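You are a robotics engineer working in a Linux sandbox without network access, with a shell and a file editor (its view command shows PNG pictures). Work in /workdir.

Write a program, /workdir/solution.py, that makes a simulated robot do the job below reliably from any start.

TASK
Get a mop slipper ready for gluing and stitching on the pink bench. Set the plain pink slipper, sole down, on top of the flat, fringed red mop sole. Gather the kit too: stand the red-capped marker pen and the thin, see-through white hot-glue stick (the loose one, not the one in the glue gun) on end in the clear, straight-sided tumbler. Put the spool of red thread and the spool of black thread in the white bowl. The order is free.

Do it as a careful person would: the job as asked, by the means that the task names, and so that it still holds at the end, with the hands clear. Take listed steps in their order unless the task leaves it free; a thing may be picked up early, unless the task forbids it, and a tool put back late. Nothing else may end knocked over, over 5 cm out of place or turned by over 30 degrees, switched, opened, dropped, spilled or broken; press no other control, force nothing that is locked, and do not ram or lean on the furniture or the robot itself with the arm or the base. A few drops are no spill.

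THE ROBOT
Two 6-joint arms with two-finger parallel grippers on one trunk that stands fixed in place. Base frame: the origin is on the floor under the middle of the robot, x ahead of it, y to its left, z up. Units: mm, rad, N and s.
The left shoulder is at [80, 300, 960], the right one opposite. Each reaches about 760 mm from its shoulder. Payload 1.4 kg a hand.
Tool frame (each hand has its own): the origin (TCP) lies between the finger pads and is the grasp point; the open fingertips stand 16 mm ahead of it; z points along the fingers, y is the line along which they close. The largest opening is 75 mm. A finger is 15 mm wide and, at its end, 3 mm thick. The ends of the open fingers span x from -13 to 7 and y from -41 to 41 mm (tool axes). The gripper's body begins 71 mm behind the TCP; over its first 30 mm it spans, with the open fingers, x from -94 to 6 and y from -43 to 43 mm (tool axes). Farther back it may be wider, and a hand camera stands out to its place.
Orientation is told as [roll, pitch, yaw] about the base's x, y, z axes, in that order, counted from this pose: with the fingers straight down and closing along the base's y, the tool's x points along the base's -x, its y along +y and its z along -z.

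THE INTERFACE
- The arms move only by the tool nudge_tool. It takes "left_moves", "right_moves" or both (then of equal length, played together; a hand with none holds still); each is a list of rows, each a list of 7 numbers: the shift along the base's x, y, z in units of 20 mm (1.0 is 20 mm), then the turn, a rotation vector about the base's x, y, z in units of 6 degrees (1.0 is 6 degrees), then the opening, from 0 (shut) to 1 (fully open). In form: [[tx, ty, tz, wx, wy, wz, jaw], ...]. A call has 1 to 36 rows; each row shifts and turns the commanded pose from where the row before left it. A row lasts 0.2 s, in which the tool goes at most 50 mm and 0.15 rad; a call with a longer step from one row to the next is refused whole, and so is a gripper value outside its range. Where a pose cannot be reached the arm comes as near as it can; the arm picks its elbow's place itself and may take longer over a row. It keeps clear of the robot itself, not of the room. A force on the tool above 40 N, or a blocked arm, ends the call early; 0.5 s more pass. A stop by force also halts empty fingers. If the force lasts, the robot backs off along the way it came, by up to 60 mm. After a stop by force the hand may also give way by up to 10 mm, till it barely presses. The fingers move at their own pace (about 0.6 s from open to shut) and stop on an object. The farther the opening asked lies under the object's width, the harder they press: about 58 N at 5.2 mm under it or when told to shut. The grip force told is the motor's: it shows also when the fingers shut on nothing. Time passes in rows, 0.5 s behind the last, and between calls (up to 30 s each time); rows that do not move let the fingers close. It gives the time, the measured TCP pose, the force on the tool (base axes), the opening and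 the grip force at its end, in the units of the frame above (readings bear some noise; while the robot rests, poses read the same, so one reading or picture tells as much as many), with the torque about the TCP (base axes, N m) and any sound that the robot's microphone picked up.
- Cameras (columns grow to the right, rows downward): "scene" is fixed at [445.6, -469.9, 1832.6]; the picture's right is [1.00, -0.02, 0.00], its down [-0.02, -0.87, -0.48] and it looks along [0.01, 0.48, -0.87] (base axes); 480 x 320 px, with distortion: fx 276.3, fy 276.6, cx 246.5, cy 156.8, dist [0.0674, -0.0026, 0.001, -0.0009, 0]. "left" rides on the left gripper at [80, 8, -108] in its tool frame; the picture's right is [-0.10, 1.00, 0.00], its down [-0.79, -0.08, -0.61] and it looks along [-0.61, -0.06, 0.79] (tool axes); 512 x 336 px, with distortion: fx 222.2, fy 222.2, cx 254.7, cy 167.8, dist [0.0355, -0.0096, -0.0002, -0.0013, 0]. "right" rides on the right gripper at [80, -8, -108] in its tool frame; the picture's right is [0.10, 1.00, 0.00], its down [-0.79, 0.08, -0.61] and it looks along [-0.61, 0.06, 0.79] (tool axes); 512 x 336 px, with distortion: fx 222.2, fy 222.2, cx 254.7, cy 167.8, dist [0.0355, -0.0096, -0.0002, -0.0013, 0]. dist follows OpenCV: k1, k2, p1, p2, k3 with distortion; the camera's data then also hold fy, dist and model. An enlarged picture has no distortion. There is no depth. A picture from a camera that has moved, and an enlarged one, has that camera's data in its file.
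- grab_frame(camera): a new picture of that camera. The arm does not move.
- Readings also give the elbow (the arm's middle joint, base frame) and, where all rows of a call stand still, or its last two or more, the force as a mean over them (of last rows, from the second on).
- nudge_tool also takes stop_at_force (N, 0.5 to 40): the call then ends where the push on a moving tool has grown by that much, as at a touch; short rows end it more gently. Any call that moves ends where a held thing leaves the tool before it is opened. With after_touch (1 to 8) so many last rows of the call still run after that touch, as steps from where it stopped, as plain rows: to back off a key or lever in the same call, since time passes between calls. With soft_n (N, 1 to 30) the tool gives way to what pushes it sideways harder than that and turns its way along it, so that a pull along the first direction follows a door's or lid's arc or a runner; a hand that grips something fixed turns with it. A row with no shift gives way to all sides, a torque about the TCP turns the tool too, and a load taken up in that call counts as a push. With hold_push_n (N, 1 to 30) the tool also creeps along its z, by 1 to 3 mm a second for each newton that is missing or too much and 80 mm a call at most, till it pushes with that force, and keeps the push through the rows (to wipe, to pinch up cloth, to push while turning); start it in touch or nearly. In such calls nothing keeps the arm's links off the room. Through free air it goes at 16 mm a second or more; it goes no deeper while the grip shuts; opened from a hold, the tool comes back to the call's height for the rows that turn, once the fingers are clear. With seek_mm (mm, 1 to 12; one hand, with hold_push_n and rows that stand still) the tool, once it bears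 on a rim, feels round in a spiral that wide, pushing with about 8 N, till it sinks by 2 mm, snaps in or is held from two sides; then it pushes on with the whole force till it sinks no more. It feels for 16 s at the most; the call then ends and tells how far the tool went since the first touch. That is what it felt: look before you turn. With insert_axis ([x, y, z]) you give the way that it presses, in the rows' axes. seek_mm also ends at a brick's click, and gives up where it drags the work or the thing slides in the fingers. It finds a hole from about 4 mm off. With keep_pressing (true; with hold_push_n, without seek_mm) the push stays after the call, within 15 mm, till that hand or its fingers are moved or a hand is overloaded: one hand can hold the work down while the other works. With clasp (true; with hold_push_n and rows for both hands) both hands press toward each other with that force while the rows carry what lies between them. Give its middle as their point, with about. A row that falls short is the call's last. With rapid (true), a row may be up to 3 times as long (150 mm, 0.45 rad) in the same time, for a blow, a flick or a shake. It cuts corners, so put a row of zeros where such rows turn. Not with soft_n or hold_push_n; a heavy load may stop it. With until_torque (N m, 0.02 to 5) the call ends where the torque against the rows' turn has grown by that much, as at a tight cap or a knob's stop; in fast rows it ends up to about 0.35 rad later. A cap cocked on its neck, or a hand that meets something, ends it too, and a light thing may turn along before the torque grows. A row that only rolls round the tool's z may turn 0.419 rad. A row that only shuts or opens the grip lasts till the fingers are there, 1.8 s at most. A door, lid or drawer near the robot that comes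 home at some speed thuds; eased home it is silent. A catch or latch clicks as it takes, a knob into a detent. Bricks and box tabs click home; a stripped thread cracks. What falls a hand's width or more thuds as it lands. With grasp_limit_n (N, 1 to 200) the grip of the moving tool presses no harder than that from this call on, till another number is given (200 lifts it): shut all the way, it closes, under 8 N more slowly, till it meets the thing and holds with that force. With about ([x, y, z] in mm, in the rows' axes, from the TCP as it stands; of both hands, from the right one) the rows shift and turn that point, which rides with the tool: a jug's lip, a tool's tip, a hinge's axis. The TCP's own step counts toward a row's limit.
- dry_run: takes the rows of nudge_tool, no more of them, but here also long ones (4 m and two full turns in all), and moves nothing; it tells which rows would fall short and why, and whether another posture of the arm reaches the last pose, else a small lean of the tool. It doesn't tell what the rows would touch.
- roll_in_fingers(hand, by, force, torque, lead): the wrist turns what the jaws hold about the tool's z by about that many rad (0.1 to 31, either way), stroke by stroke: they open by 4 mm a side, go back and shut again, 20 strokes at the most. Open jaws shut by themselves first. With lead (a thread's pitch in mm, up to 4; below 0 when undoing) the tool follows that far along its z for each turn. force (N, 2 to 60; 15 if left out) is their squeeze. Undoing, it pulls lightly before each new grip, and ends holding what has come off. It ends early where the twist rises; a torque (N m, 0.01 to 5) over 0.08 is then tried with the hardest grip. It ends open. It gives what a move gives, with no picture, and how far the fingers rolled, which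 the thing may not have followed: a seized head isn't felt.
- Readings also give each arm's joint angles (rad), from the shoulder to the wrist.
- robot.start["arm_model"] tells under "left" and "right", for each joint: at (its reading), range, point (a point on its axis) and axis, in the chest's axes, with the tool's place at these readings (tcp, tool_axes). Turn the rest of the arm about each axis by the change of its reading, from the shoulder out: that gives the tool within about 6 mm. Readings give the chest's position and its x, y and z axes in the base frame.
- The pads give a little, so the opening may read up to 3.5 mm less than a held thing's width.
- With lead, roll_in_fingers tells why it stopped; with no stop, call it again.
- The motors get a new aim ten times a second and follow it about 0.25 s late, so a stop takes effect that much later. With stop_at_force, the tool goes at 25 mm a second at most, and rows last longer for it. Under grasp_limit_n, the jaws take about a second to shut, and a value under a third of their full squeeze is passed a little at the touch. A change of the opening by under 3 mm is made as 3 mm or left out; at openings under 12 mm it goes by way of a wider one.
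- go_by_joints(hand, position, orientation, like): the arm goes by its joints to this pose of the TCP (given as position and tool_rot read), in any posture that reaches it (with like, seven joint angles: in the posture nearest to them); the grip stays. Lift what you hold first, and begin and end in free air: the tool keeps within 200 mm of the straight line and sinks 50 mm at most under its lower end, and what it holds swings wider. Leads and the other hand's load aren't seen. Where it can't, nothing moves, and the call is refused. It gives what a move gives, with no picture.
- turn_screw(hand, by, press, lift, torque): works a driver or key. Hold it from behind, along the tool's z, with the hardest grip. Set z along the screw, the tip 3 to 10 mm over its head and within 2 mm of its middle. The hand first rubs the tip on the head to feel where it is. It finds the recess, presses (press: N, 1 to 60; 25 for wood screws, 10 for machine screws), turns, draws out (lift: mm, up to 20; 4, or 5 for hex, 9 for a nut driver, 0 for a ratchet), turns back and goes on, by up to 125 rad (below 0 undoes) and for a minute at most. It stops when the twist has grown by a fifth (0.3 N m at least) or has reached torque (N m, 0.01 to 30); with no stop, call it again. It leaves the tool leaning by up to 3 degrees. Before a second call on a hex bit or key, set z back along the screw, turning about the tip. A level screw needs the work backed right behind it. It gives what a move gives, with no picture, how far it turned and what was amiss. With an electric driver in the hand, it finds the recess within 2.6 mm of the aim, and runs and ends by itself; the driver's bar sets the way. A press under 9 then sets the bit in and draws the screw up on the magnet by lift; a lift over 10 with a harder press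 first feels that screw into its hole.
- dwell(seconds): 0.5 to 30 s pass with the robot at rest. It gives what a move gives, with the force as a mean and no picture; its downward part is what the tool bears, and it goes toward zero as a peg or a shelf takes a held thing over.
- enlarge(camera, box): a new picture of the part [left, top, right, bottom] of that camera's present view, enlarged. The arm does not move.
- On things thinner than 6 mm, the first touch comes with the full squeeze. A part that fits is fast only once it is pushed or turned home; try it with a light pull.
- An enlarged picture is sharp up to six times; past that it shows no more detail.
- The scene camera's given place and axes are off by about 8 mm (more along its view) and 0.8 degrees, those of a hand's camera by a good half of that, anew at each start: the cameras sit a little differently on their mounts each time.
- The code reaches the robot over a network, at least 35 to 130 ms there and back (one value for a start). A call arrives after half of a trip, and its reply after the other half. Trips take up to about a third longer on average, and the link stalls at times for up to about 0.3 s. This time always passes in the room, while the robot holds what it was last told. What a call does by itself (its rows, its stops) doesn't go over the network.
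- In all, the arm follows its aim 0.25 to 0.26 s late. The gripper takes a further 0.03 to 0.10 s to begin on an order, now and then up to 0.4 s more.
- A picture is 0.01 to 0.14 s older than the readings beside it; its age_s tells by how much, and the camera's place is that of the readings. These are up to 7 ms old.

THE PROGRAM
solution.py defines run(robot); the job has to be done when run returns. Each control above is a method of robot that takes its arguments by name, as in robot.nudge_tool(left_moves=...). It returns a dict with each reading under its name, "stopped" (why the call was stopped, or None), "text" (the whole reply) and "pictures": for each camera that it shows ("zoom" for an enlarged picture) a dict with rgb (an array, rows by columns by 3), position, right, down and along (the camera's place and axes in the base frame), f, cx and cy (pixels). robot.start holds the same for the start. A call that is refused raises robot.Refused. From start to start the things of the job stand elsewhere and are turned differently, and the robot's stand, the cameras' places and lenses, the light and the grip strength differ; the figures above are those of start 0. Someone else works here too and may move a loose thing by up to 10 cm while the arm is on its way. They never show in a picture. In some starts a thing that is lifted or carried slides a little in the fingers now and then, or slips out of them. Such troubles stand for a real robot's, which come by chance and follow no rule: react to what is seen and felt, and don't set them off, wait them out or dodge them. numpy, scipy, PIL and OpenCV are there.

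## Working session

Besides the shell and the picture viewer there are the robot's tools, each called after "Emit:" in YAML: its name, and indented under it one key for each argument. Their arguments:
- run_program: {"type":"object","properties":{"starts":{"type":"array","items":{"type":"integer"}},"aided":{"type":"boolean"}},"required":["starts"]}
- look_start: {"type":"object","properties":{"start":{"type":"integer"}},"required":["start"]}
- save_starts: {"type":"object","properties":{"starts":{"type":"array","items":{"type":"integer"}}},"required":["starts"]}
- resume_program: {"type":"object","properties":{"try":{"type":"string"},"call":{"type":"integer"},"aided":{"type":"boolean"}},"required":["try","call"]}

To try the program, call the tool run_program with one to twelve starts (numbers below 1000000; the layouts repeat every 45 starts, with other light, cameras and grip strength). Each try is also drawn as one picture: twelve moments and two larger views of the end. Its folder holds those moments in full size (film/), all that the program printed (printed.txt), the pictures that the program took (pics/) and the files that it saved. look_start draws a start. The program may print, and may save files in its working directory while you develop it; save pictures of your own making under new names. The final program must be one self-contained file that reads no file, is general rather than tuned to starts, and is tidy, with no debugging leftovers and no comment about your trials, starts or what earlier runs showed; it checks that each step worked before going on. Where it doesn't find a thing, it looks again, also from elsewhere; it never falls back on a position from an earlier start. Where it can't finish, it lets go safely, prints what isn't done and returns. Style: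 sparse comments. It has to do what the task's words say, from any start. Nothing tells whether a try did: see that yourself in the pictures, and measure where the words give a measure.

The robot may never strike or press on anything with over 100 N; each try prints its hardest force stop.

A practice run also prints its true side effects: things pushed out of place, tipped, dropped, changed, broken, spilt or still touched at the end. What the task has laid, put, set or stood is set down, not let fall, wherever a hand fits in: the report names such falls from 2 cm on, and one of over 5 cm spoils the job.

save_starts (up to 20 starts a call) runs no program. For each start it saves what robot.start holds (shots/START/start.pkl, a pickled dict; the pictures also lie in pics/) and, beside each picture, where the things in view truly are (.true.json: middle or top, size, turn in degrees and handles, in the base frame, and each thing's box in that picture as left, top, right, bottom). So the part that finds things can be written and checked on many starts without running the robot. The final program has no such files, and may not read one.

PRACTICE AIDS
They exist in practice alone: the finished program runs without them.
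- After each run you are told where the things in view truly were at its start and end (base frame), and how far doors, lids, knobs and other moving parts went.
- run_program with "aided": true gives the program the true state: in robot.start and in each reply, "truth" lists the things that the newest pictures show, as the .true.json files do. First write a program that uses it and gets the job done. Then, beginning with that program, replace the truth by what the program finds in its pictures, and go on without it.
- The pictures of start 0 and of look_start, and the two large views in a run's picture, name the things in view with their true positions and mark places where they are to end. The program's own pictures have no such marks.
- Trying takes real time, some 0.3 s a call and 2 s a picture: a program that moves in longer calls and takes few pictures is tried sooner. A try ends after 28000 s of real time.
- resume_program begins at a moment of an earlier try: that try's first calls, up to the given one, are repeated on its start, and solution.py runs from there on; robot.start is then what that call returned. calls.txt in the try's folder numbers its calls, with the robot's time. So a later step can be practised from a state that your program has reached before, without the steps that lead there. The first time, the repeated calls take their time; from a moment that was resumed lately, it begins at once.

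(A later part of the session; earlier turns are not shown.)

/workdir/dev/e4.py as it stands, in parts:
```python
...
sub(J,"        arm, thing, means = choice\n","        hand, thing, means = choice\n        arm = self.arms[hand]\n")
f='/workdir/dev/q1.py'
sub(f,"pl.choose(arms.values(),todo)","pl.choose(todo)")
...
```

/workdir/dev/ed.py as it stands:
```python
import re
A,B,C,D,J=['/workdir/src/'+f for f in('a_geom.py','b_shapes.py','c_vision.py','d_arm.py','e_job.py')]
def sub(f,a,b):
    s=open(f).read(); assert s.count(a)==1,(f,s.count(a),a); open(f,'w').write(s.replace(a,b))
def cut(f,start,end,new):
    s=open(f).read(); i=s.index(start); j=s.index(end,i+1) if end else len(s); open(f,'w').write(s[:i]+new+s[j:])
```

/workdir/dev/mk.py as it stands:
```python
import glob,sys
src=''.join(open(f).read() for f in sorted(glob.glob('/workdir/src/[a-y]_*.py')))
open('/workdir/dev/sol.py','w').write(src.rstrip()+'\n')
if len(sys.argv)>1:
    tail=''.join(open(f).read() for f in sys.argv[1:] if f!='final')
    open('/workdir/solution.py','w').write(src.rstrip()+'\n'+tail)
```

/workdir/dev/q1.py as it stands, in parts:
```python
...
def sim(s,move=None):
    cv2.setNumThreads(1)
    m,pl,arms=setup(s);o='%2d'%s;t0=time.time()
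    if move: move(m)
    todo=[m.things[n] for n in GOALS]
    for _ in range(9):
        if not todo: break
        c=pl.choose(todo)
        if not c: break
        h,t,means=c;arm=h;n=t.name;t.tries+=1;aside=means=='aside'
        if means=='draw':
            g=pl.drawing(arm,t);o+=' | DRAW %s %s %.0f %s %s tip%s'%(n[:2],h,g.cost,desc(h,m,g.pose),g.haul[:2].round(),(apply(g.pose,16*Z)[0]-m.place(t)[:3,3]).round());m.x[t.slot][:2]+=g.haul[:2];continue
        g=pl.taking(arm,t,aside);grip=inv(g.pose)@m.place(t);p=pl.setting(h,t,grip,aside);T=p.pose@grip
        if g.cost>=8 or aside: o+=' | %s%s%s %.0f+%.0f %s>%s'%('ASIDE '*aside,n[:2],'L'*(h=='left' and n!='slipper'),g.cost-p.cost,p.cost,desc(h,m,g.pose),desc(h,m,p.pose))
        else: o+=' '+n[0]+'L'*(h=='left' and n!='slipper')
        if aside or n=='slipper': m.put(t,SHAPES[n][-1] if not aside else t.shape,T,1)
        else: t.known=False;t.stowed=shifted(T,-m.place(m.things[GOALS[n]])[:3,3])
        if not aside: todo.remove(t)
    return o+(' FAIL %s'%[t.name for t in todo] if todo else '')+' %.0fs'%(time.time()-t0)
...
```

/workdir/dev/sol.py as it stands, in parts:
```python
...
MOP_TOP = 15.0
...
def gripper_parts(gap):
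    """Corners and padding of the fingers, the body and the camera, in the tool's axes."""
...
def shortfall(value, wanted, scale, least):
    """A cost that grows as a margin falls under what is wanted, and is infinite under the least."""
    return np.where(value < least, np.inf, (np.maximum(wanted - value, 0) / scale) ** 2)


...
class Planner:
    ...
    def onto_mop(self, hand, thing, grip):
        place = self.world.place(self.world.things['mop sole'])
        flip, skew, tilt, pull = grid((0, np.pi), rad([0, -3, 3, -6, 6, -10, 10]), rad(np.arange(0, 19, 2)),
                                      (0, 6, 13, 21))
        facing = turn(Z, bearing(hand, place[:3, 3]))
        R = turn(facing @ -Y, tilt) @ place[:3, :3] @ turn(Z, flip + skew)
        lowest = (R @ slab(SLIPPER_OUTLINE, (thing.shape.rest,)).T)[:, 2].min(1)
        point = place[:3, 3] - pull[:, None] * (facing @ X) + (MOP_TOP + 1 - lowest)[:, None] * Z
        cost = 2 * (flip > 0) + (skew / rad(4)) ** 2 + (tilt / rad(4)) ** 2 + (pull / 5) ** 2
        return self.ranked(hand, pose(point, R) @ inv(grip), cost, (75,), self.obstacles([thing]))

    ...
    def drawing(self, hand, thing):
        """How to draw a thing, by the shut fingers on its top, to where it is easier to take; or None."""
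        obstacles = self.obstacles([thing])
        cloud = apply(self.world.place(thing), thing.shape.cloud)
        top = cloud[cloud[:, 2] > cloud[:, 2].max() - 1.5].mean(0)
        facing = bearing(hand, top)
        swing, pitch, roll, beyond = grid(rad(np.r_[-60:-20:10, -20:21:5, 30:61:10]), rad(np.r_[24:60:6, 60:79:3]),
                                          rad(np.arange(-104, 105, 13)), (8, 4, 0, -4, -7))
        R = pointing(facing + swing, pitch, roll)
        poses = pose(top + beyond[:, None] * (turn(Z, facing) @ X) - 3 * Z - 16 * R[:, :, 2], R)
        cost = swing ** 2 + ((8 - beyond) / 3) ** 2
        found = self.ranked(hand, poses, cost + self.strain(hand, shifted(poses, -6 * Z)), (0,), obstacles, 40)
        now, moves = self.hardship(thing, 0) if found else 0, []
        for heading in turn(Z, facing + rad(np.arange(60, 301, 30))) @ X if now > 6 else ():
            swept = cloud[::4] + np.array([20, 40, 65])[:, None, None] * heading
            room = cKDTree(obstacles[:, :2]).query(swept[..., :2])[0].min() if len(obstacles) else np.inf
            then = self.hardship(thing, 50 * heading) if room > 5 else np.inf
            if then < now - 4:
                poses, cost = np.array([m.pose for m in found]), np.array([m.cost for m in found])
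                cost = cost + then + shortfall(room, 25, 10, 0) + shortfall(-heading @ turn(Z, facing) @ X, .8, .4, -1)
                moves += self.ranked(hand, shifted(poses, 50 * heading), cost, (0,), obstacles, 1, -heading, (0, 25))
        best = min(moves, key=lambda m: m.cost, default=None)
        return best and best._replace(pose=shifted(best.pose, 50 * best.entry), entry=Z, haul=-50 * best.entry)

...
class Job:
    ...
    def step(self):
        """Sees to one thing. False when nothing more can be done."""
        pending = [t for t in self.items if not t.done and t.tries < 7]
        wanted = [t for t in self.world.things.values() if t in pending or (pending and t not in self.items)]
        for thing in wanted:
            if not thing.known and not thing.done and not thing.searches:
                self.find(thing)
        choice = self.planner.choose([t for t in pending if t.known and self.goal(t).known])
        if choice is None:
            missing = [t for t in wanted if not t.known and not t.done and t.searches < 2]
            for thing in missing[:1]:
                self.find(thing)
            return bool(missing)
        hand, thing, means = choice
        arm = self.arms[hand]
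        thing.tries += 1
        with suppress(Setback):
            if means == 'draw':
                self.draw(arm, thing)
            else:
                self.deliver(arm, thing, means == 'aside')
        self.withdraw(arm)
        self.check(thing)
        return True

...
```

```bash
cd /workdir/dev; cat > e5.py <<'E'
from ed import *
sub(D,"""        cost = swing ** 2 + ((8 - beyond) / 3) ** 2
""","""        # The tips have to touch before the fingers' thicker backs do, or the thing tips and slips away.
        backs = R[:, 2] @ (np.vstack([points for points, _ in gripper_parts(0)[:2]]) - 16 * Z).T
        cost = swing ** 2 + ((8 - beyond) / 3) ** 2 + shortfall(backs[:, [5, 7, 13, 15]].min(1), 8, 3, -9)
""")
sub(D,"(MOP_TOP + 1 - lowest)","(MOP_TOP + 4 - lowest)")
sub(J,"thing.tries += 1\n","thing.tries += .5 if means == 'draw' else 1\n")
f='/workdir/dev/q1.py'
sub(f,"t.tries+=1;","t.tries+=.5 if means=='draw' else 1;")
E
python3 e5.py
python3 - <<'E'
import sys; sys.path.insert(0,'/workdir/dev')
from ed import *
sub(D,"""        backs = R[:, 2] @ (np.vstack([points for points, _ in gripper_parts(0)[:2]]) - 16 * Z).T
        cost = swing ** 2 + ((8 - beyond) / 3) ** 2 + shortfall(backs[:, [5, 7, 13, 15]].min(1), 8, 3, -9)
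""","""        backs = R[:, 2] @ np.array([(7, 25, -81), (7, -25, -81), (-59, 9, -81), (-59, -9, -81)]).T
        cost = swing ** 2 + ((8 - beyond) / 3) ** 2 + shortfall(backs.min(1), 8, 3, -9)
""")
E
python3 mk.py; python3 q1.py 4 16 18 39 41
```

```text
 4 s b g m | DRAW re right 19 p63r5 [-35.  36.] tip[ 8.  2. 40.] | re 6+4 p57r15>p38r0 11s
16 s b g | DRAW re right 8 p69r52 [-16. -48.] tip[ 8.  2. 40.] | re 5+3 p59r-19>p33r0 m 10s
18 s b g m | DRAW re right 48 p72r91 [-30. -40.] tip[-4. -2. 40.] | DRAW re right 1 p63r89 [-31. -39.] tip[ 7.  3. 40.] r 12s
39 s b g m | DRAW re left 16 p72r-55 [-46.  20.] tip[ 4. -2. 40.] | reL 6+3 p59r35>p54r52 11s
41 s b g | DRAW re right 2 p66r23 [-19. -46.] tip[ 8.  1. 40.] r m 12s
```

```bash
cd /workdir/dev; python3 mk.py tail.py; cd ..; python3 -c "import solution"
```

```text
(no output)
```

Emit:
run_program:
  starts: [90,92,93,94,97,102,104,105,109,111,113,114]
  aided: true

```text
start 90: the program ran to its end; ended at 335 s after 197 calls; force stops 0; side effects: none; picture: runs/023_start90/film.png
truly, at the start (base frame, mm): thread spool middle [632.0, -146.0, 821.0], turned -132.0 degrees; white bowl middle [646.0, 20.0, 831.0], turned -93.0 degrees; thread spool middle [533.0, -158.0, 821.0], turned 48.0 degrees; glue stick middle [495.0, -76.0, 803.0], turned 118.0 degrees; tumbler middle [589.0, -334.0, 855.0], turned -174.0 degrees; marker pen middle [501.0, -317.0, 809.0], turned -83.0 degrees; right-foot plain slipper middle [562.0, 221.0, 834.0], turned -9.0 degrees; mop sole middle [599.0, 494.0, 808.0], turned 83.0 degrees; craft drawer middle [670.0, 300.0, 673.0], slid to 0.0 (shut 0.0, open 340.0); mending drawer middle [670.0, -233.0, 673.0], slid to 0.0 (shut 0.0, open 340.0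)
truly, at the end (base frame, mm): thread spool middle [666.0, 31.0, 828.0], turned -124.0 degrees; white bowl middle [646.0, 20.0, 831.0], turned -93.0 degrees; thread spool middle [633.0, 13.0, 828.0], turned 70.0 degrees; tumbler middle [589.0, -334.0, 855.0], turned -174.0 degrees; marker pen middle [588.0, -321.0, 877.0], turned -48.0 degrees; right-foot plain slipper middle [600.0, 499.0, 850.0], turned 83.0 degrees; mop sole middle [600.0, 498.0, 808.0], turned 82.0 degrees
truly, parts that move: craft drawer slides from 0 (shut) to 340 (open) mm: 0 at the start, 0 to 0 on the way, 0 at the end; mending drawer slides from 0 (shut) to 340 (open) mm: 0 at the start, 0 to 0 on the way, 0 at the end; glue gun trigger slides from 0 (shut) to 14 (open) mm: -0 at the start, -0 to -0 on the way, -0 at the end; glue gun switch slides from 0 (shut) to 12 (open) mm: 0 at the start, 0 to 0 on the way, 0 at the end; loaded glue stick slides from 0 (shut) to 80 (open) mm: 0 at the start, 0 to 0 on the way, 0 at the end

start 92: the program ran to its end; ended at 400 s after 248 calls; force stops 0; side effects: none; picture: runs/023_start92/film.png
truly, at the start (base frame, mm): thread spool middle [647.0, -151.0, 821.0], turned 23.0 degrees; white bowl middle [590.0, -20.0, 831.0], turned 0.0 degrees; thread spool middle [580.0, -171.0, 821.0], turned 176.0 degrees; glue stick middle [540.0, -160.0, 803.0], turned 90.0 degrees; tumbler middle [653.0, -289.0, 855.0], turned -131.0 degrees; marker pen middle [617.0, -415.0, 809.0], turned 145.0 degrees; right-foot plain slipper middle [647.0, 135.0, 834.0], turned 175.0 degrees; mop sole middle [687.0, 431.0, 808.0], turned 4.0 degrees; mending drawer middle [720.0, -283.0, 673.0], slid to 0.0 (shut 0.0, open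 340.0); craft drawer middle [720.0, 250.0, 673.0], slid to 0.0 (shut 0.0, open 340.0)
truly, at the end (base frame, mm): thread spool middle [603.0, -14.0, 828.0], turned 41.0 degrees; white bowl middle [590.0, -20.0, 831.0], turned 0.0 degrees; thread spool middle [571.0, -32.0, 828.0], turned -166.0 degrees; glue stick middle [665.0, -287.0, 856.0], turned -146.0 degrees; tumbler middle [653.0, -289.0, 855.0], turned -131.0 degrees; marker pen middle [637.0, -281.0, 877.0], turned 178.0 degrees; right-foot plain slipper middle [683.0, 426.0, 850.0], turned -175.0 degrees; mop sole middle [687.0, 431.0, 808.0], turned 4.0 degrees
truly, parts that move: mending drawer slides from 0 (shut) to 340 (open) mm: 0 at the start, 0 to 0 on the way, 0 at the end; craft drawer slides from 0 (shut) to 340 (open) mm: 0 at the start, 0 to 0 on the way, 0 at the end; glue gun trigger slides from 0 (shut) to 14 (open) mm: -0 at the start, -0 to -0 on the way, -0 at the end; glue gun switch slides from 0 (shut) to 12 (open) mm: 0 at the start, 0 to 0 on the way, 0 at the end; loaded glue stick slides from 0 (shut) to 80 (open) mm: 0 at the start, 0 to 0 on the way, 0 at the end

start 93: the program ran to its end; ended at 374 s after 211 calls; force stops 0; side effects: none; picture: runs/023_start93/film.png
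truly, at the start (base frame, mm): thread spool middle [672.0, -73.0, 821.0], turned -13.0 degrees; white bowl middle [518.0, 38.0, 831.0], turned 170.0 degrees; thread spool middle [521.0, -202.0, 821.0], turned 106.0 degrees; glue stick middle [603.0, -177.0, 803.0], turned 108.0 degrees; tumbler middle [686.0, -191.0, 855.0], turned -34.0 degrees; marker pen middle [529.0, -299.0, 809.0], turned -28.0 degrees; right-foot plain slipper middle [577.0, 202.0, 834.0], turned -178.0 degrees; mop sole middle [617.0, 423.0, 808.0], turned 31.0 degrees; craft drawer middle [670.0, 300.0, 673.0], slid to 0.0 (shut 0.0, open 340.0); mending drawer middle [670.0, -233.0, 673.0], slid to 0.0 (shut 0.0, open 340.0)
truly, at the end (base frame, mm): thread spool middle [531.0, 45.0, 828.0], turned 3.0 degrees; white bowl middle [518.0, 38.0, 831.0], turned 170.0 degrees; thread spool middle [501.0, 25.0, 830.0], turned 134.0 degrees; glue stick middle [673.0, -194.0, 856.0], turned -137.0 degrees; tumbler middle [686.0, -191.0, 855.0], turned -34.0 degrees; marker pen middle [688.0, -200.0, 876.0], turned 38.0 degrees; right-foot plain slipper middle [616.0, 417.0, 850.0], turned -148.0 degrees; mop sole middle [617.0, 423.0, 808.0], turned 31.0 degrees
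truly, parts that move: craft drawer slides from 0 (shut) to 340 (open) mm: 0 at the start, 0 to 0 on the way, 0 at the end; mending drawer slides from 0 (shut) to 340 (open) mm: 0 at the start, 0 to 0 on the way, 0 at the end; glue gun trigger slides from 0 (shut) to 14 (open) mm: -0 at the start, -0 to -0 on the way, -0 at the end

start 94: the program ran to its end; ended at 308 s after 175 calls; force stops 0; side effects: none; picture: runs/023_start94/film.png
truly, at the start (base frame, mm): thread spool middle [767.0, -121.0, 821.0], turned 149.0 degrees; white bowl middle [630.0, 0.0, 831.0], turned 166.0 degrees; thread spool middle [560.0, -135.0, 821.0], turned -133.0 degrees; glue stick middle [504.0, -206.0, 803.0], turned 180.0 degrees; tumbler middle [638.0, -196.0, 855.0], turned 169.0 degrees; marker pen middle [645.0, -320.0, 809.0], turned 0.0 degrees; right-foot plain slipper middle [600.0, 161.0, 834.0], turned 0.0 degrees; mop sole middle [637.0, 417.0, 808.0], turned -170.0 degrees; mending drawer middle [670.0, -283.0, 673.0], slid to 0.0 (shut 0.0, open 340.0); craft drawer middle [670.0, 250.0, 673.0], slid to 0.0 (shut 0.0, open 340.0)
truly, at the end (base frame, mm): thread spool middle [630.0, -23.0, 828.0], turned -149.0 degrees; white bowl middle [630.0, 0.0, 831.0], turned 165.0 degrees; thread spool middle [649.0, 8.0, 828.0], turned -117.0 degrees; tumbler middle [638.0, -196.0, 855.0], turned 169.0 degrees; marker pen middle [630.0, -203.0, 876.0], turned 22.0 degrees; right-foot plain slipper middle [633.0, 416.0, 850.0], turned 8.0 degrees; mop sole middle [637.0, 417.0, 808.0], turned -170.0 degrees
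truly, parts that move: mending drawer slides from 0 (shut) to 340 (open) mm: 0 at the start, 0 to 0 on the way, 0 at the end; craft drawer slides from 0 (shut) to 340 (open) mm: 0 at the start, 0 to 0 on the way, 0 at the end; glue gun trigger slides from 0 (shut) to 14 (open) mm: -0 at the start, -0 to -0 on the way, -0 at the end; loaded glue stick slides from 0 (shut) to 80 (open) mm: 0 at the start, 0 to 0 on the way, 0 at the end; glue gun switch slides from 0 (shut) to 12 (open) mm: 0 at the start, 0 to 0 on the way, 0 at the end

start 97: the program ran to its end; ended at 355 s after 217 calls; force stops 0; side effects: none; picture: runs/023_start97/film.png
truly, at the start (base frame, mm): thread spool middle [711.0, 0.0, 821.0], turned -50.0 degrees; white bowl middle [562.0, 42.0, 831.0], turned -93.0 degrees; thread spool middle [626.0, -176.0, 821.0], turned 39.0 degrees; glue stick middle [538.0, -98.0, 803.0], turned 138.0 degrees; tumbler middle [545.0, -228.0, 855.0], turned 60.0 degrees; marker pen middle [500.0, -337.0, 809.0], turned 152.0 degrees; right-foot plain slipper middle [614.0, 215.0, 834.0], turned 3.0 degrees; mop sole middle [583.0, 484.0, 808.0], turned -179.0 degrees; craft drawer middle [670.0, 300.0, 673.0], slid to 0.0 (shut 0.0, open 340.0); mending drawer middle [670.0, -233.0, 673.0], slid to 0.0 (shut 0.0, open 340.0)
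truly, at the end (base frame, mm): thread spool middle [538.0, 39.0, 831.0], turned -82.0 degrees; white bowl middle [562.0, 42.0, 831.0], turned -93.0 degrees; thread spool middle [573.0, 49.0, 828.0], turned 120.0 degrees; glue stick middle [548.0, -219.0, 854.0], turned 108.0 degrees; tumbler middle [545.0, -228.0, 855.0], turned 61.0 degrees; marker pen middle [544.0, -242.0, 876.0], turned 107.0 degrees; right-foot plain slipper middle [584.0, 476.0, 850.0], turned -3.0 degrees; mop sole middle [584.0, 483.0, 808.0], turned -179.0 degrees
truly, parts that move: craft drawer slides from 0 (shut) to 340 (open) mm: 0 at the start, 0 to 0 on the way, 0 at the end; mending drawer slides from 0 (shut) to 340 (open) mm: 0 at the start, 0 to 0 on the way, 0 at the end; glue gun trigger slides from 0 (shut) to 14 (open) mm: -0 at the start, -0 to -0 on the way, -0 at the end; glue gun switch slides from 0 (shut) to 12 (open) mm: 0 at the start, 0 to 0 on the way, 0 at the end

start 102: the program ran to its end; ended at 337 s after 195 calls; force stops 0; side effects: none; picture: runs/023_start102/film.png
truly, at the start (base frame, mm): thread spool middle [728.0, -6.0, 821.0], turned -103.0 degrees; white bowl middle [540.0, 30.0, 831.0], turned 0.0 degrees; thread spool middle [554.0, -232.0, 821.0], turned 144.0 degrees; glue stick middle [490.0, -110.0, 803.0], turned 90.0 degrees; tumbler middle [643.0, -170.0, 855.0], turned 162.0 degrees; marker pen middle [501.0, -315.0, 809.0], turned -1.0 degrees; right-foot plain slipper middle [698.0, 182.0, 834.0], turned 175.0 degrees; mop sole middle [699.0, 411.0, 808.0], turned 157.0 degrees; craft drawer middle [670.0, 300.0, 673.0], slid to 0.0 (shut 0.0, open 340.0); mending drawer middle [670.0, -233.0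, 673.0], slid to 0.0 (shut 0.0, open 340.0)
truly, at the end (base frame, mm): thread spool middle [518.0, 29.0, 828.0], turned -93.0 degrees; white bowl middle [540.0, 30.0, 831.0], turned 0.0 degrees; thread spool middle [556.0, 42.0, 828.0], turned 170.0 degrees; glue stick middle [659.0, -158.0, 858.0], turned -119.0 degrees; tumbler middle [643.0, -170.0, 855.0], turned 163.0 degrees; marker pen middle [648.0, -178.0, 877.0], turned -7.0 degrees; right-foot plain slipper middle [699.0, 410.0, 850.0], turned 157.0 degrees; mop sole middle [699.0, 411.0, 808.0], turned 157.0 degrees
truly, parts that move: craft drawer slides from 0 (shut) to 340 (open) mm: 0 at the start, 0 to 0 on the way, 0 at the end; mending drawer slides from 0 (shut) to 340 (open) mm: 0 at the start, 0 to 0 on the way, 0 at the end; glue gun trigger slides from 0 (shut) to 14 (open) mm: -0 at the start, -0 to -0 on the way, -0 at the end

start 104: the program ran to its end; ended at 348 s after 180 calls; force stops 0; side effects: none; picture: runs/023_start104/film.png
truly, at the start (base frame, mm): thread spool middle [728.0, -120.0, 821.0], turned -96.0 degrees; white bowl middle [629.0, 11.0, 831.0], turned -84.0 degrees; thread spool middle [515.0, -110.0, 821.0], turned 121.0 degrees; glue stick middle [505.0, -189.0, 803.0], turned -171.0 degrees; tumbler middle [680.0, -256.0, 855.0], turned -125.0 degrees; marker pen middle [552.0, -393.0, 809.0], turned 33.0 degrees; right-foot plain slipper middle [600.0, 161.0, 834.0], turned 0.0 degrees; mop sole middle [646.0, 375.0, 808.0], turned 178.0 degrees; mending drawer middle [670.0, -283.0, 673.0], slid to 0.0 (shut 0.0, open 340.0); craft drawer middle [670.0, 250.0, 673.0], slid to 0.0 (shut 0.0, open 340.0)
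truly, at the end (base frame, mm): thread spool middle [644.0, 21.0, 828.0], turned -83.0 degrees; white bowl middle [629.0, 11.0, 831.0], turned -84.0 degrees; thread spool middle [618.0, 5.0, 828.0], turned 127.0 degrees; tumbler middle [680.0, -256.0, 855.0], turned -125.0 degrees; marker pen middle [673.0, -251.0, 877.0], turned 61.0 degrees; right-foot plain slipper middle [645.0, 378.0, 850.0], turned -5.0 degrees; mop sole middle [649.0, 373.0, 808.0], turned 178.0 degrees
truly, parts that move: mending drawer slides from 0 (shut) to 340 (open) mm: 0 at the start, 0 to 0 on the way, 0 at the end; craft drawer slides from 0 (shut) to 340 (open) mm: 0 at the start, 0 to 0 on the way, 0 at the end; glue gun trigger slides from 0 (shut) to 14 (open) mm: -0 at the start, -0 to -0 on the way, -0 at the end; glue gun switch slides from 0 (shut) to 12 (open) mm: 0 at the start, 0 to 0 on the way, 0 at the end; loaded glue stick slides from 0 (shut) to 80 (open) mm: 0 at the start, 0 to 0 on the way, 0 at the end

start 105: the program ran to its end; ended at 318 s after 182 calls; force stops 0; side effects: none; picture: runs/023_start105/film.png
truly, at the start (base frame, mm): thread spool middle [580.0, -217.0, 821.0], turned 37.0 degrees; white bowl middle [557.0, -17.0, 831.0], turned 92.0 degrees; thread spool middle [693.0, -146.0, 821.0], turned 117.0 degrees; glue stick middle [482.0, -205.0, 803.0], turned 108.0 degrees; tumbler middle [628.0, -365.0, 855.0], turned -103.0 degrees; marker pen middle [506.0, -373.0, 809.0], turned -113.0 degrees; right-foot plain slipper middle [647.0, 168.0, 834.0], turned 8.0 degrees; mop sole middle [762.0, 360.0, 808.0], turned 2.0 degrees; mending drawer middle [670.0, -283.0, 673.0], slid to 0.0 (shut 0.0, open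 340.0); craft drawer middle [670.0, 250.0, 673.0], slid to 0.0 (shut 0.0, open 340.0)
truly, at the end (base frame, mm): thread spool middle [565.0, 1.0, 828.0], turned 58.0 degrees; white bowl middle [557.0, -17.0, 831.0], turned 92.0 degrees; thread spool middle [551.0, -37.0, 828.0], turned -178.0 degrees; glue stick middle [645.0, -368.0, 857.0], turned -156.0 degrees; tumbler middle [628.0, -365.0, 855.0], turned -102.0 degrees; marker pen middle [621.0, -368.0, 877.0], turned -3.0 degrees; right-foot plain slipper middle [765.0, 367.0, 850.0], turned 4.0 degrees; mop sole middle [764.0, 359.0, 808.0], turned 2.0 degrees
truly, parts that move: mending drawer slides from 0 (shut) to 340 (open) mm: 0 at the start, 0 to 0 on the way, 0 at the end; craft drawer slides from 0 (shut) to 340 (open) mm: 0 at the start, 0 to 0 on the way, 0 at the end; glue gun trigger slides from 0 (shut) to 14 (open) mm: -0 at the start, -0 to -0 on the way, -0 at the end; loaded glue stick slides from 0 (shut) to 80 (open) mm: 0 at the start, 0 to 0 on the way, 0 at the end; glue gun switch slides from 0 (shut) to 12 (open) mm: 0 at the start, 0 to 0 on the way, 0 at the end

start 109: the program ran to its end; ended at 347 s after 196 calls; force stops 0; side effects: none; picture: runs/023_start109/film.png
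truly, at the start (base frame, mm): thread spool middle [726.0, -212.0, 821.0], turned 29.0 degrees; white bowl middle [530.0, -37.0, 831.0], turned 162.0 degrees; thread spool middle [656.0, -68.0, 821.0], turned -70.0 degrees; glue stick middle [544.0, -188.0, 803.0], turned 1.0 degrees; tumbler middle [697.0, -353.0, 855.0], turned 30.0 degrees; marker pen middle [516.0, -289.0, 809.0], turned 129.0 degrees; right-foot plain slipper middle [659.0, 132.0, 834.0], turned -5.0 degrees; mop sole middle [676.0, 380.0, 808.0], turned -160.0 degrees; mending drawer middle [670.0, -283.0, 673.0], slid to 0.0 (shut 0.0, open 340.0); craft drawer middle [670.0, 250.0, 673.0], slid to 0.0 (shut 0.0, open 340.0)
truly, at the end (base frame, mm): thread spool middle [547.0, -25.0, 828.0], turned 49.0 degrees; white bowl middle [530.0, -37.0, 831.0], turned 162.0 degrees; thread spool middle [522.0, -50.0, 822.0], turned -71.0 degrees; tumbler middle [697.0, -353.0, 855.0], turned 30.0 degrees; marker pen middle [692.0, -358.0, 877.0], turned -56.0 degrees; right-foot plain slipper middle [670.0, 384.0, 850.0], turned 19.0 degrees; mop sole middle [676.0, 380.0, 808.0], turned -160.0 degrees
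truly, parts that move: mending drawer slides from 0 (shut) to 340 (open) mm: 0 at the start, 0 to 0 on the way, 0 at the end; craft drawer slides from 0 (shut) to 340 (open) mm: 0 at the start, 0 to 0 on the way, 0 at the end; glue gun trigger slides from 0 (shut) to 14 (open) mm: -0 at the start, -0 to -0 on the way, -0 at the end; loaded glue stick slides from 0 (shut) to 80 (open) mm: 0 at the start, 0 to 0 on the way, 0 at the end; glue gun switch slides from 0 (shut) to 12 (open) mm: 0 at the start, 0 to 0 on the way, 0 at the end

start 111: the program ran to its end; ended at 314 s after 182 calls; force stops 0; side effects: none; picture: runs/023_start111/film.png
truly, at the start (base frame, mm): thread spool middle [718.0, -213.0, 821.0], turned 26.0 degrees; white bowl middle [643.0, -30.0, 831.0], turned 165.0 degrees; thread spool middle [554.0, -279.0, 821.0], turned 38.0 degrees; glue stick middle [464.0, -162.0, 803.0], turned 98.0 degrees; tumbler middle [684.0, -317.0, 855.0], turned 151.0 degrees; marker pen middle [559.0, -400.0, 809.0], turned 138.0 degrees; right-foot plain slipper middle [611.0, 150.0, 834.0], turned 1.0 degrees; mop sole middle [626.0, 356.0, 808.0], turned 7.0 degrees; mending drawer middle [670.0, -283.0, 673.0], slid to 0.0 (shut 0.0, open 340.0); craft drawer middle [670.0, 250.0, 673.0], slid to 0.0 (shut 0.0, open 340.0)
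truly, at the end (base frame, mm): thread spool middle [656.0, -27.0, 828.0], turned 64.0 degrees; white bowl middle [643.0, -30.0, 831.0], turned 165.0 degrees; thread spool middle [629.0, -40.0, 830.0], turned 61.0 degrees; tumbler middle [684.0, -317.0, 855.0], turned 151.0 degrees; marker pen middle [696.0, -324.0, 876.0], turned -176.0 degrees; right-foot plain slipper middle [623.0, 359.0, 850.0], turned 7.0 degrees; mop sole middle [626.0, 355.0, 808.0], turned 7.0 degrees
truly, parts that move: mending drawer slides from 0 (shut) to 340 (open) mm: 0 at the start, 0 to 0 on the way, 0 at the end; craft drawer slides from 0 (shut) to 340 (open) mm: 0 at the start, 0 to 0 on the way, 0 at the end; glue gun trigger slides from 0 (shut) to 14 (open) mm: -0 at the start, -0 to -0 on the way, -0 at the end; glue gun switch slides from 0 (shut) to 12 (open) mm: 0 at the start, 0 to 0 on the way, 0 at the end; loaded glue stick slides from 0 (shut) to 80 (open) mm: 0 at the start, 0 to 0 on the way, 0 at the end

start 113: the program ran to its end; ended at 302 s after 173 calls; force stops 0; side effects: none; picture: runs/023_start113/film.png
truly, at the start (base frame, mm): thread spool middle [613.0, -160.0, 821.0], turned 58.0 degrees; white bowl middle [548.0, 10.0, 831.0], turned -2.0 degrees; thread spool middle [543.0, -150.0, 821.0], turned -171.0 degrees; glue stick middle [502.0, -99.0, 803.0], turned -179.0 degrees; tumbler middle [612.0, -294.0, 855.0], turned -101.0 degrees; marker pen middle [486.0, -292.0, 809.0], turned 129.0 degrees; right-foot plain slipper middle [600.0, 161.0, 834.0], turned 0.0 degrees; mop sole middle [625.0, 339.0, 808.0], turned -171.0 degrees; mending drawer middle [670.0, -283.0, 673.0], slid to 0.0 (shut 0.0, open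 340.0); craft drawer middle [670.0, 250.0, 673.0], slid to 0.0 (shut 0.0, open 340.0)
truly, at the end (base frame, mm): thread spool middle [564.0, 19.0, 828.0], turned 76.0 degrees; white bowl middle [548.0, 10.0, 831.0], turned -2.0 degrees; thread spool middle [536.0, 0.0, 828.0], turned -156.0 degrees; glue stick middle [609.0, -315.0, 858.0], turned -115.0 degrees; tumbler middle [612.0, -294.0, 855.0], turned -101.0 degrees; marker pen middle [610.0, -286.0, 877.0], turned 38.0 degrees; right-foot plain slipper middle [621.0, 341.0, 850.0], turned 8.0 degrees; mop sole middle [625.0, 339.0, 808.0], turned -171.0 degrees
truly, parts that move: mending drawer slides from 0 (shut) to 340 (open) mm: 0 at the start, 0 to 0 on the way, 0 at the end; craft drawer slides from 0 (shut) to 340 (open) mm: 0 at the start, 0 to 0 on the way, 0 at the end; glue gun trigger slides from 0 (shut) to 14 (open) mm: -0 at the start, -0 to -0 on the way, -0 at the end; loaded glue stick slides from 0 (shut) to 80 (open) mm: 0 at the start, 0 to 0 on the way, 0 at the end; glue gun switch slides from 0 (shut) to 12 (open) mm: 0 at the start, 0 to 0 on the way, 0 at the end

start 114: the program ran to its end; ended at 331 s after 197 calls; force stops 0; side effects: none; picture: runs/023_start114/film.png
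truly, at the start (base frame, mm): thread spool middle [635.0, -171.0, 821.0], turned 141.0 degrees; white bowl middle [505.0, 6.0, 831.0], turned -2.0 degrees; thread spool middle [681.0, -177.0, 821.0], turned -89.0 degrees; glue stick middle [532.0, -266.0, 803.0], turned 39.0 degrees; tumbler middle [743.0, -250.0, 855.0], turned -20.0 degrees; marker pen middle [526.0, -414.0, 809.0], turned 176.0 degrees; right-foot plain slipper middle [553.0, 202.0, 834.0], turned 167.0 degrees; mop sole middle [689.0, 410.0, 808.0], turned -175.0 degrees; mending drawer middle [670.0, -283.0, 673.0], slid to 0.0 (shut 0.0, open 340.0); craft drawer middle [670.0, 250.0, 673.0], slid to 0.0 (shut 0.0, open 340.0)
truly, at the end (base frame, mm): thread spool middle [520.0, 16.0, 828.0], turned 168.0 degrees; white bowl middle [505.0, 6.0, 831.0], turned -2.0 degrees; thread spool middle [487.0, -6.0, 830.0], turned -56.0 degrees; tumbler middle [743.0, -250.0, 855.0], turned -20.0 degrees; marker pen middle [746.0, -263.0, 876.0], turned 131.0 degrees; right-foot plain slipper middle [682.0, 405.0, 850.0], turned -174.0 degrees; mop sole middle [689.0, 410.0, 808.0], turned -175.0 degrees
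truly, parts that move: mending drawer slides from 0 (shut) to 340 (open) mm: 0 at the start, 0 to 0 on the way, 0 at the end; craft drawer slides from 0 (shut) to 340 (open) mm: 0 at the start, 0 to 0 on the way, 0 at the end; glue gun trigger slides from 0 (shut) to 14 (open) mm: -0 at the start, -0 to -0 on the way, -0 at the end; loaded glue stick slides from 0 (shut) to 80 (open) mm: 0 at the start, 0 to 0 on the way, 0 at the end; glue gun switch slides from 0 (shut) to 12 (open) mm: 0 at the start, 0 to 0 on the way, 0 at the end
```

```bash
cd /workdir/dev; python3 s.py 023 | cut -c1-260; python3 m1.py >/dev/null 2>&1; cat ../runs/023_start90/printed.txt; ls ../runs/023_start90
```

```text
023_start90    OK  | sl  1/   1/0 sp 23/ 0 sp 15/ 0 ma 13/91/9 gl 12/71/8 | t333 cpu 96   
023_start92    OK  | sl  6/-179/0 sp 14/ 0 sp 22/ 0 ma 18/81/8 gl 12/79/7 | t397 cpu 112  ['stopped in row 6 (right hand): the held ', 'the marker is not where it was', 'stopped in row 7 (right hand): the held '] 
023_start93    OK  | sl  6/-179/0 sp 15/ 0 sp 21/ 6 ma  9/90/9 gl 13/93/8 | t371 cpu 130  ['the glue stick is not where it was'] 
023_start94    OK  | sl  4/ 178/0 sp 23/ 0 sp 21/ 0 ma 11/96/8 gl? | t306 cpu 80   
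023_start97    OK  | sl  7/ 176/0 sp 24/14 sp 13/ 0 ma 14/79/8 gl  9/102/7 | t353 cpu 118  ['the mop sole has moved'] 
023_start102   OK  | sl  1/   0/0 sp 22/ 0 sp 20/ 0 ma  9/90/9 gl 20/84/8 | t334 cpu 77   
023_start104   OK  | sl  6/ 177/0 sp 18/ 0 sp 13/ 0 ma  9/90/9 gl? | t344 cpu 111   
023_start105   OK  | sl  8/   2/0 sp 20/ 0 sp 21/ 0 ma  8/91/9 gl 17/75/8 | t315 cpu 81   
023_start109   OK  | sl  7/ 179/0 sp 21/ 0 sp 15/87 ma  7/90/9 gl? | t343 cpu 99  ['the black spool has moved'] 
023_start111   OK  | sl  5/   0/0 sp 13/ 0 sp 17/ 9 ma 14/75/8 gl? | t310 cpu 77   
023_start113   OK  | sl  4/ 179/0 sp 18/ 0 sp 16/ 0 ma  8/89/9 gl 21/82/8 | t298 cpu 78   
023_start114   OK  | sl  9/   1/0 sp 18/ 0 sp 22/ 9 ma 13/73/8 gl? | t328 cpu 96  ['the red spool has moved'] 
calls.txt
film
film.png
hand.pkl
log.pkl
notes.txt
pics
printed.txt
solution.py
views.pkl
```

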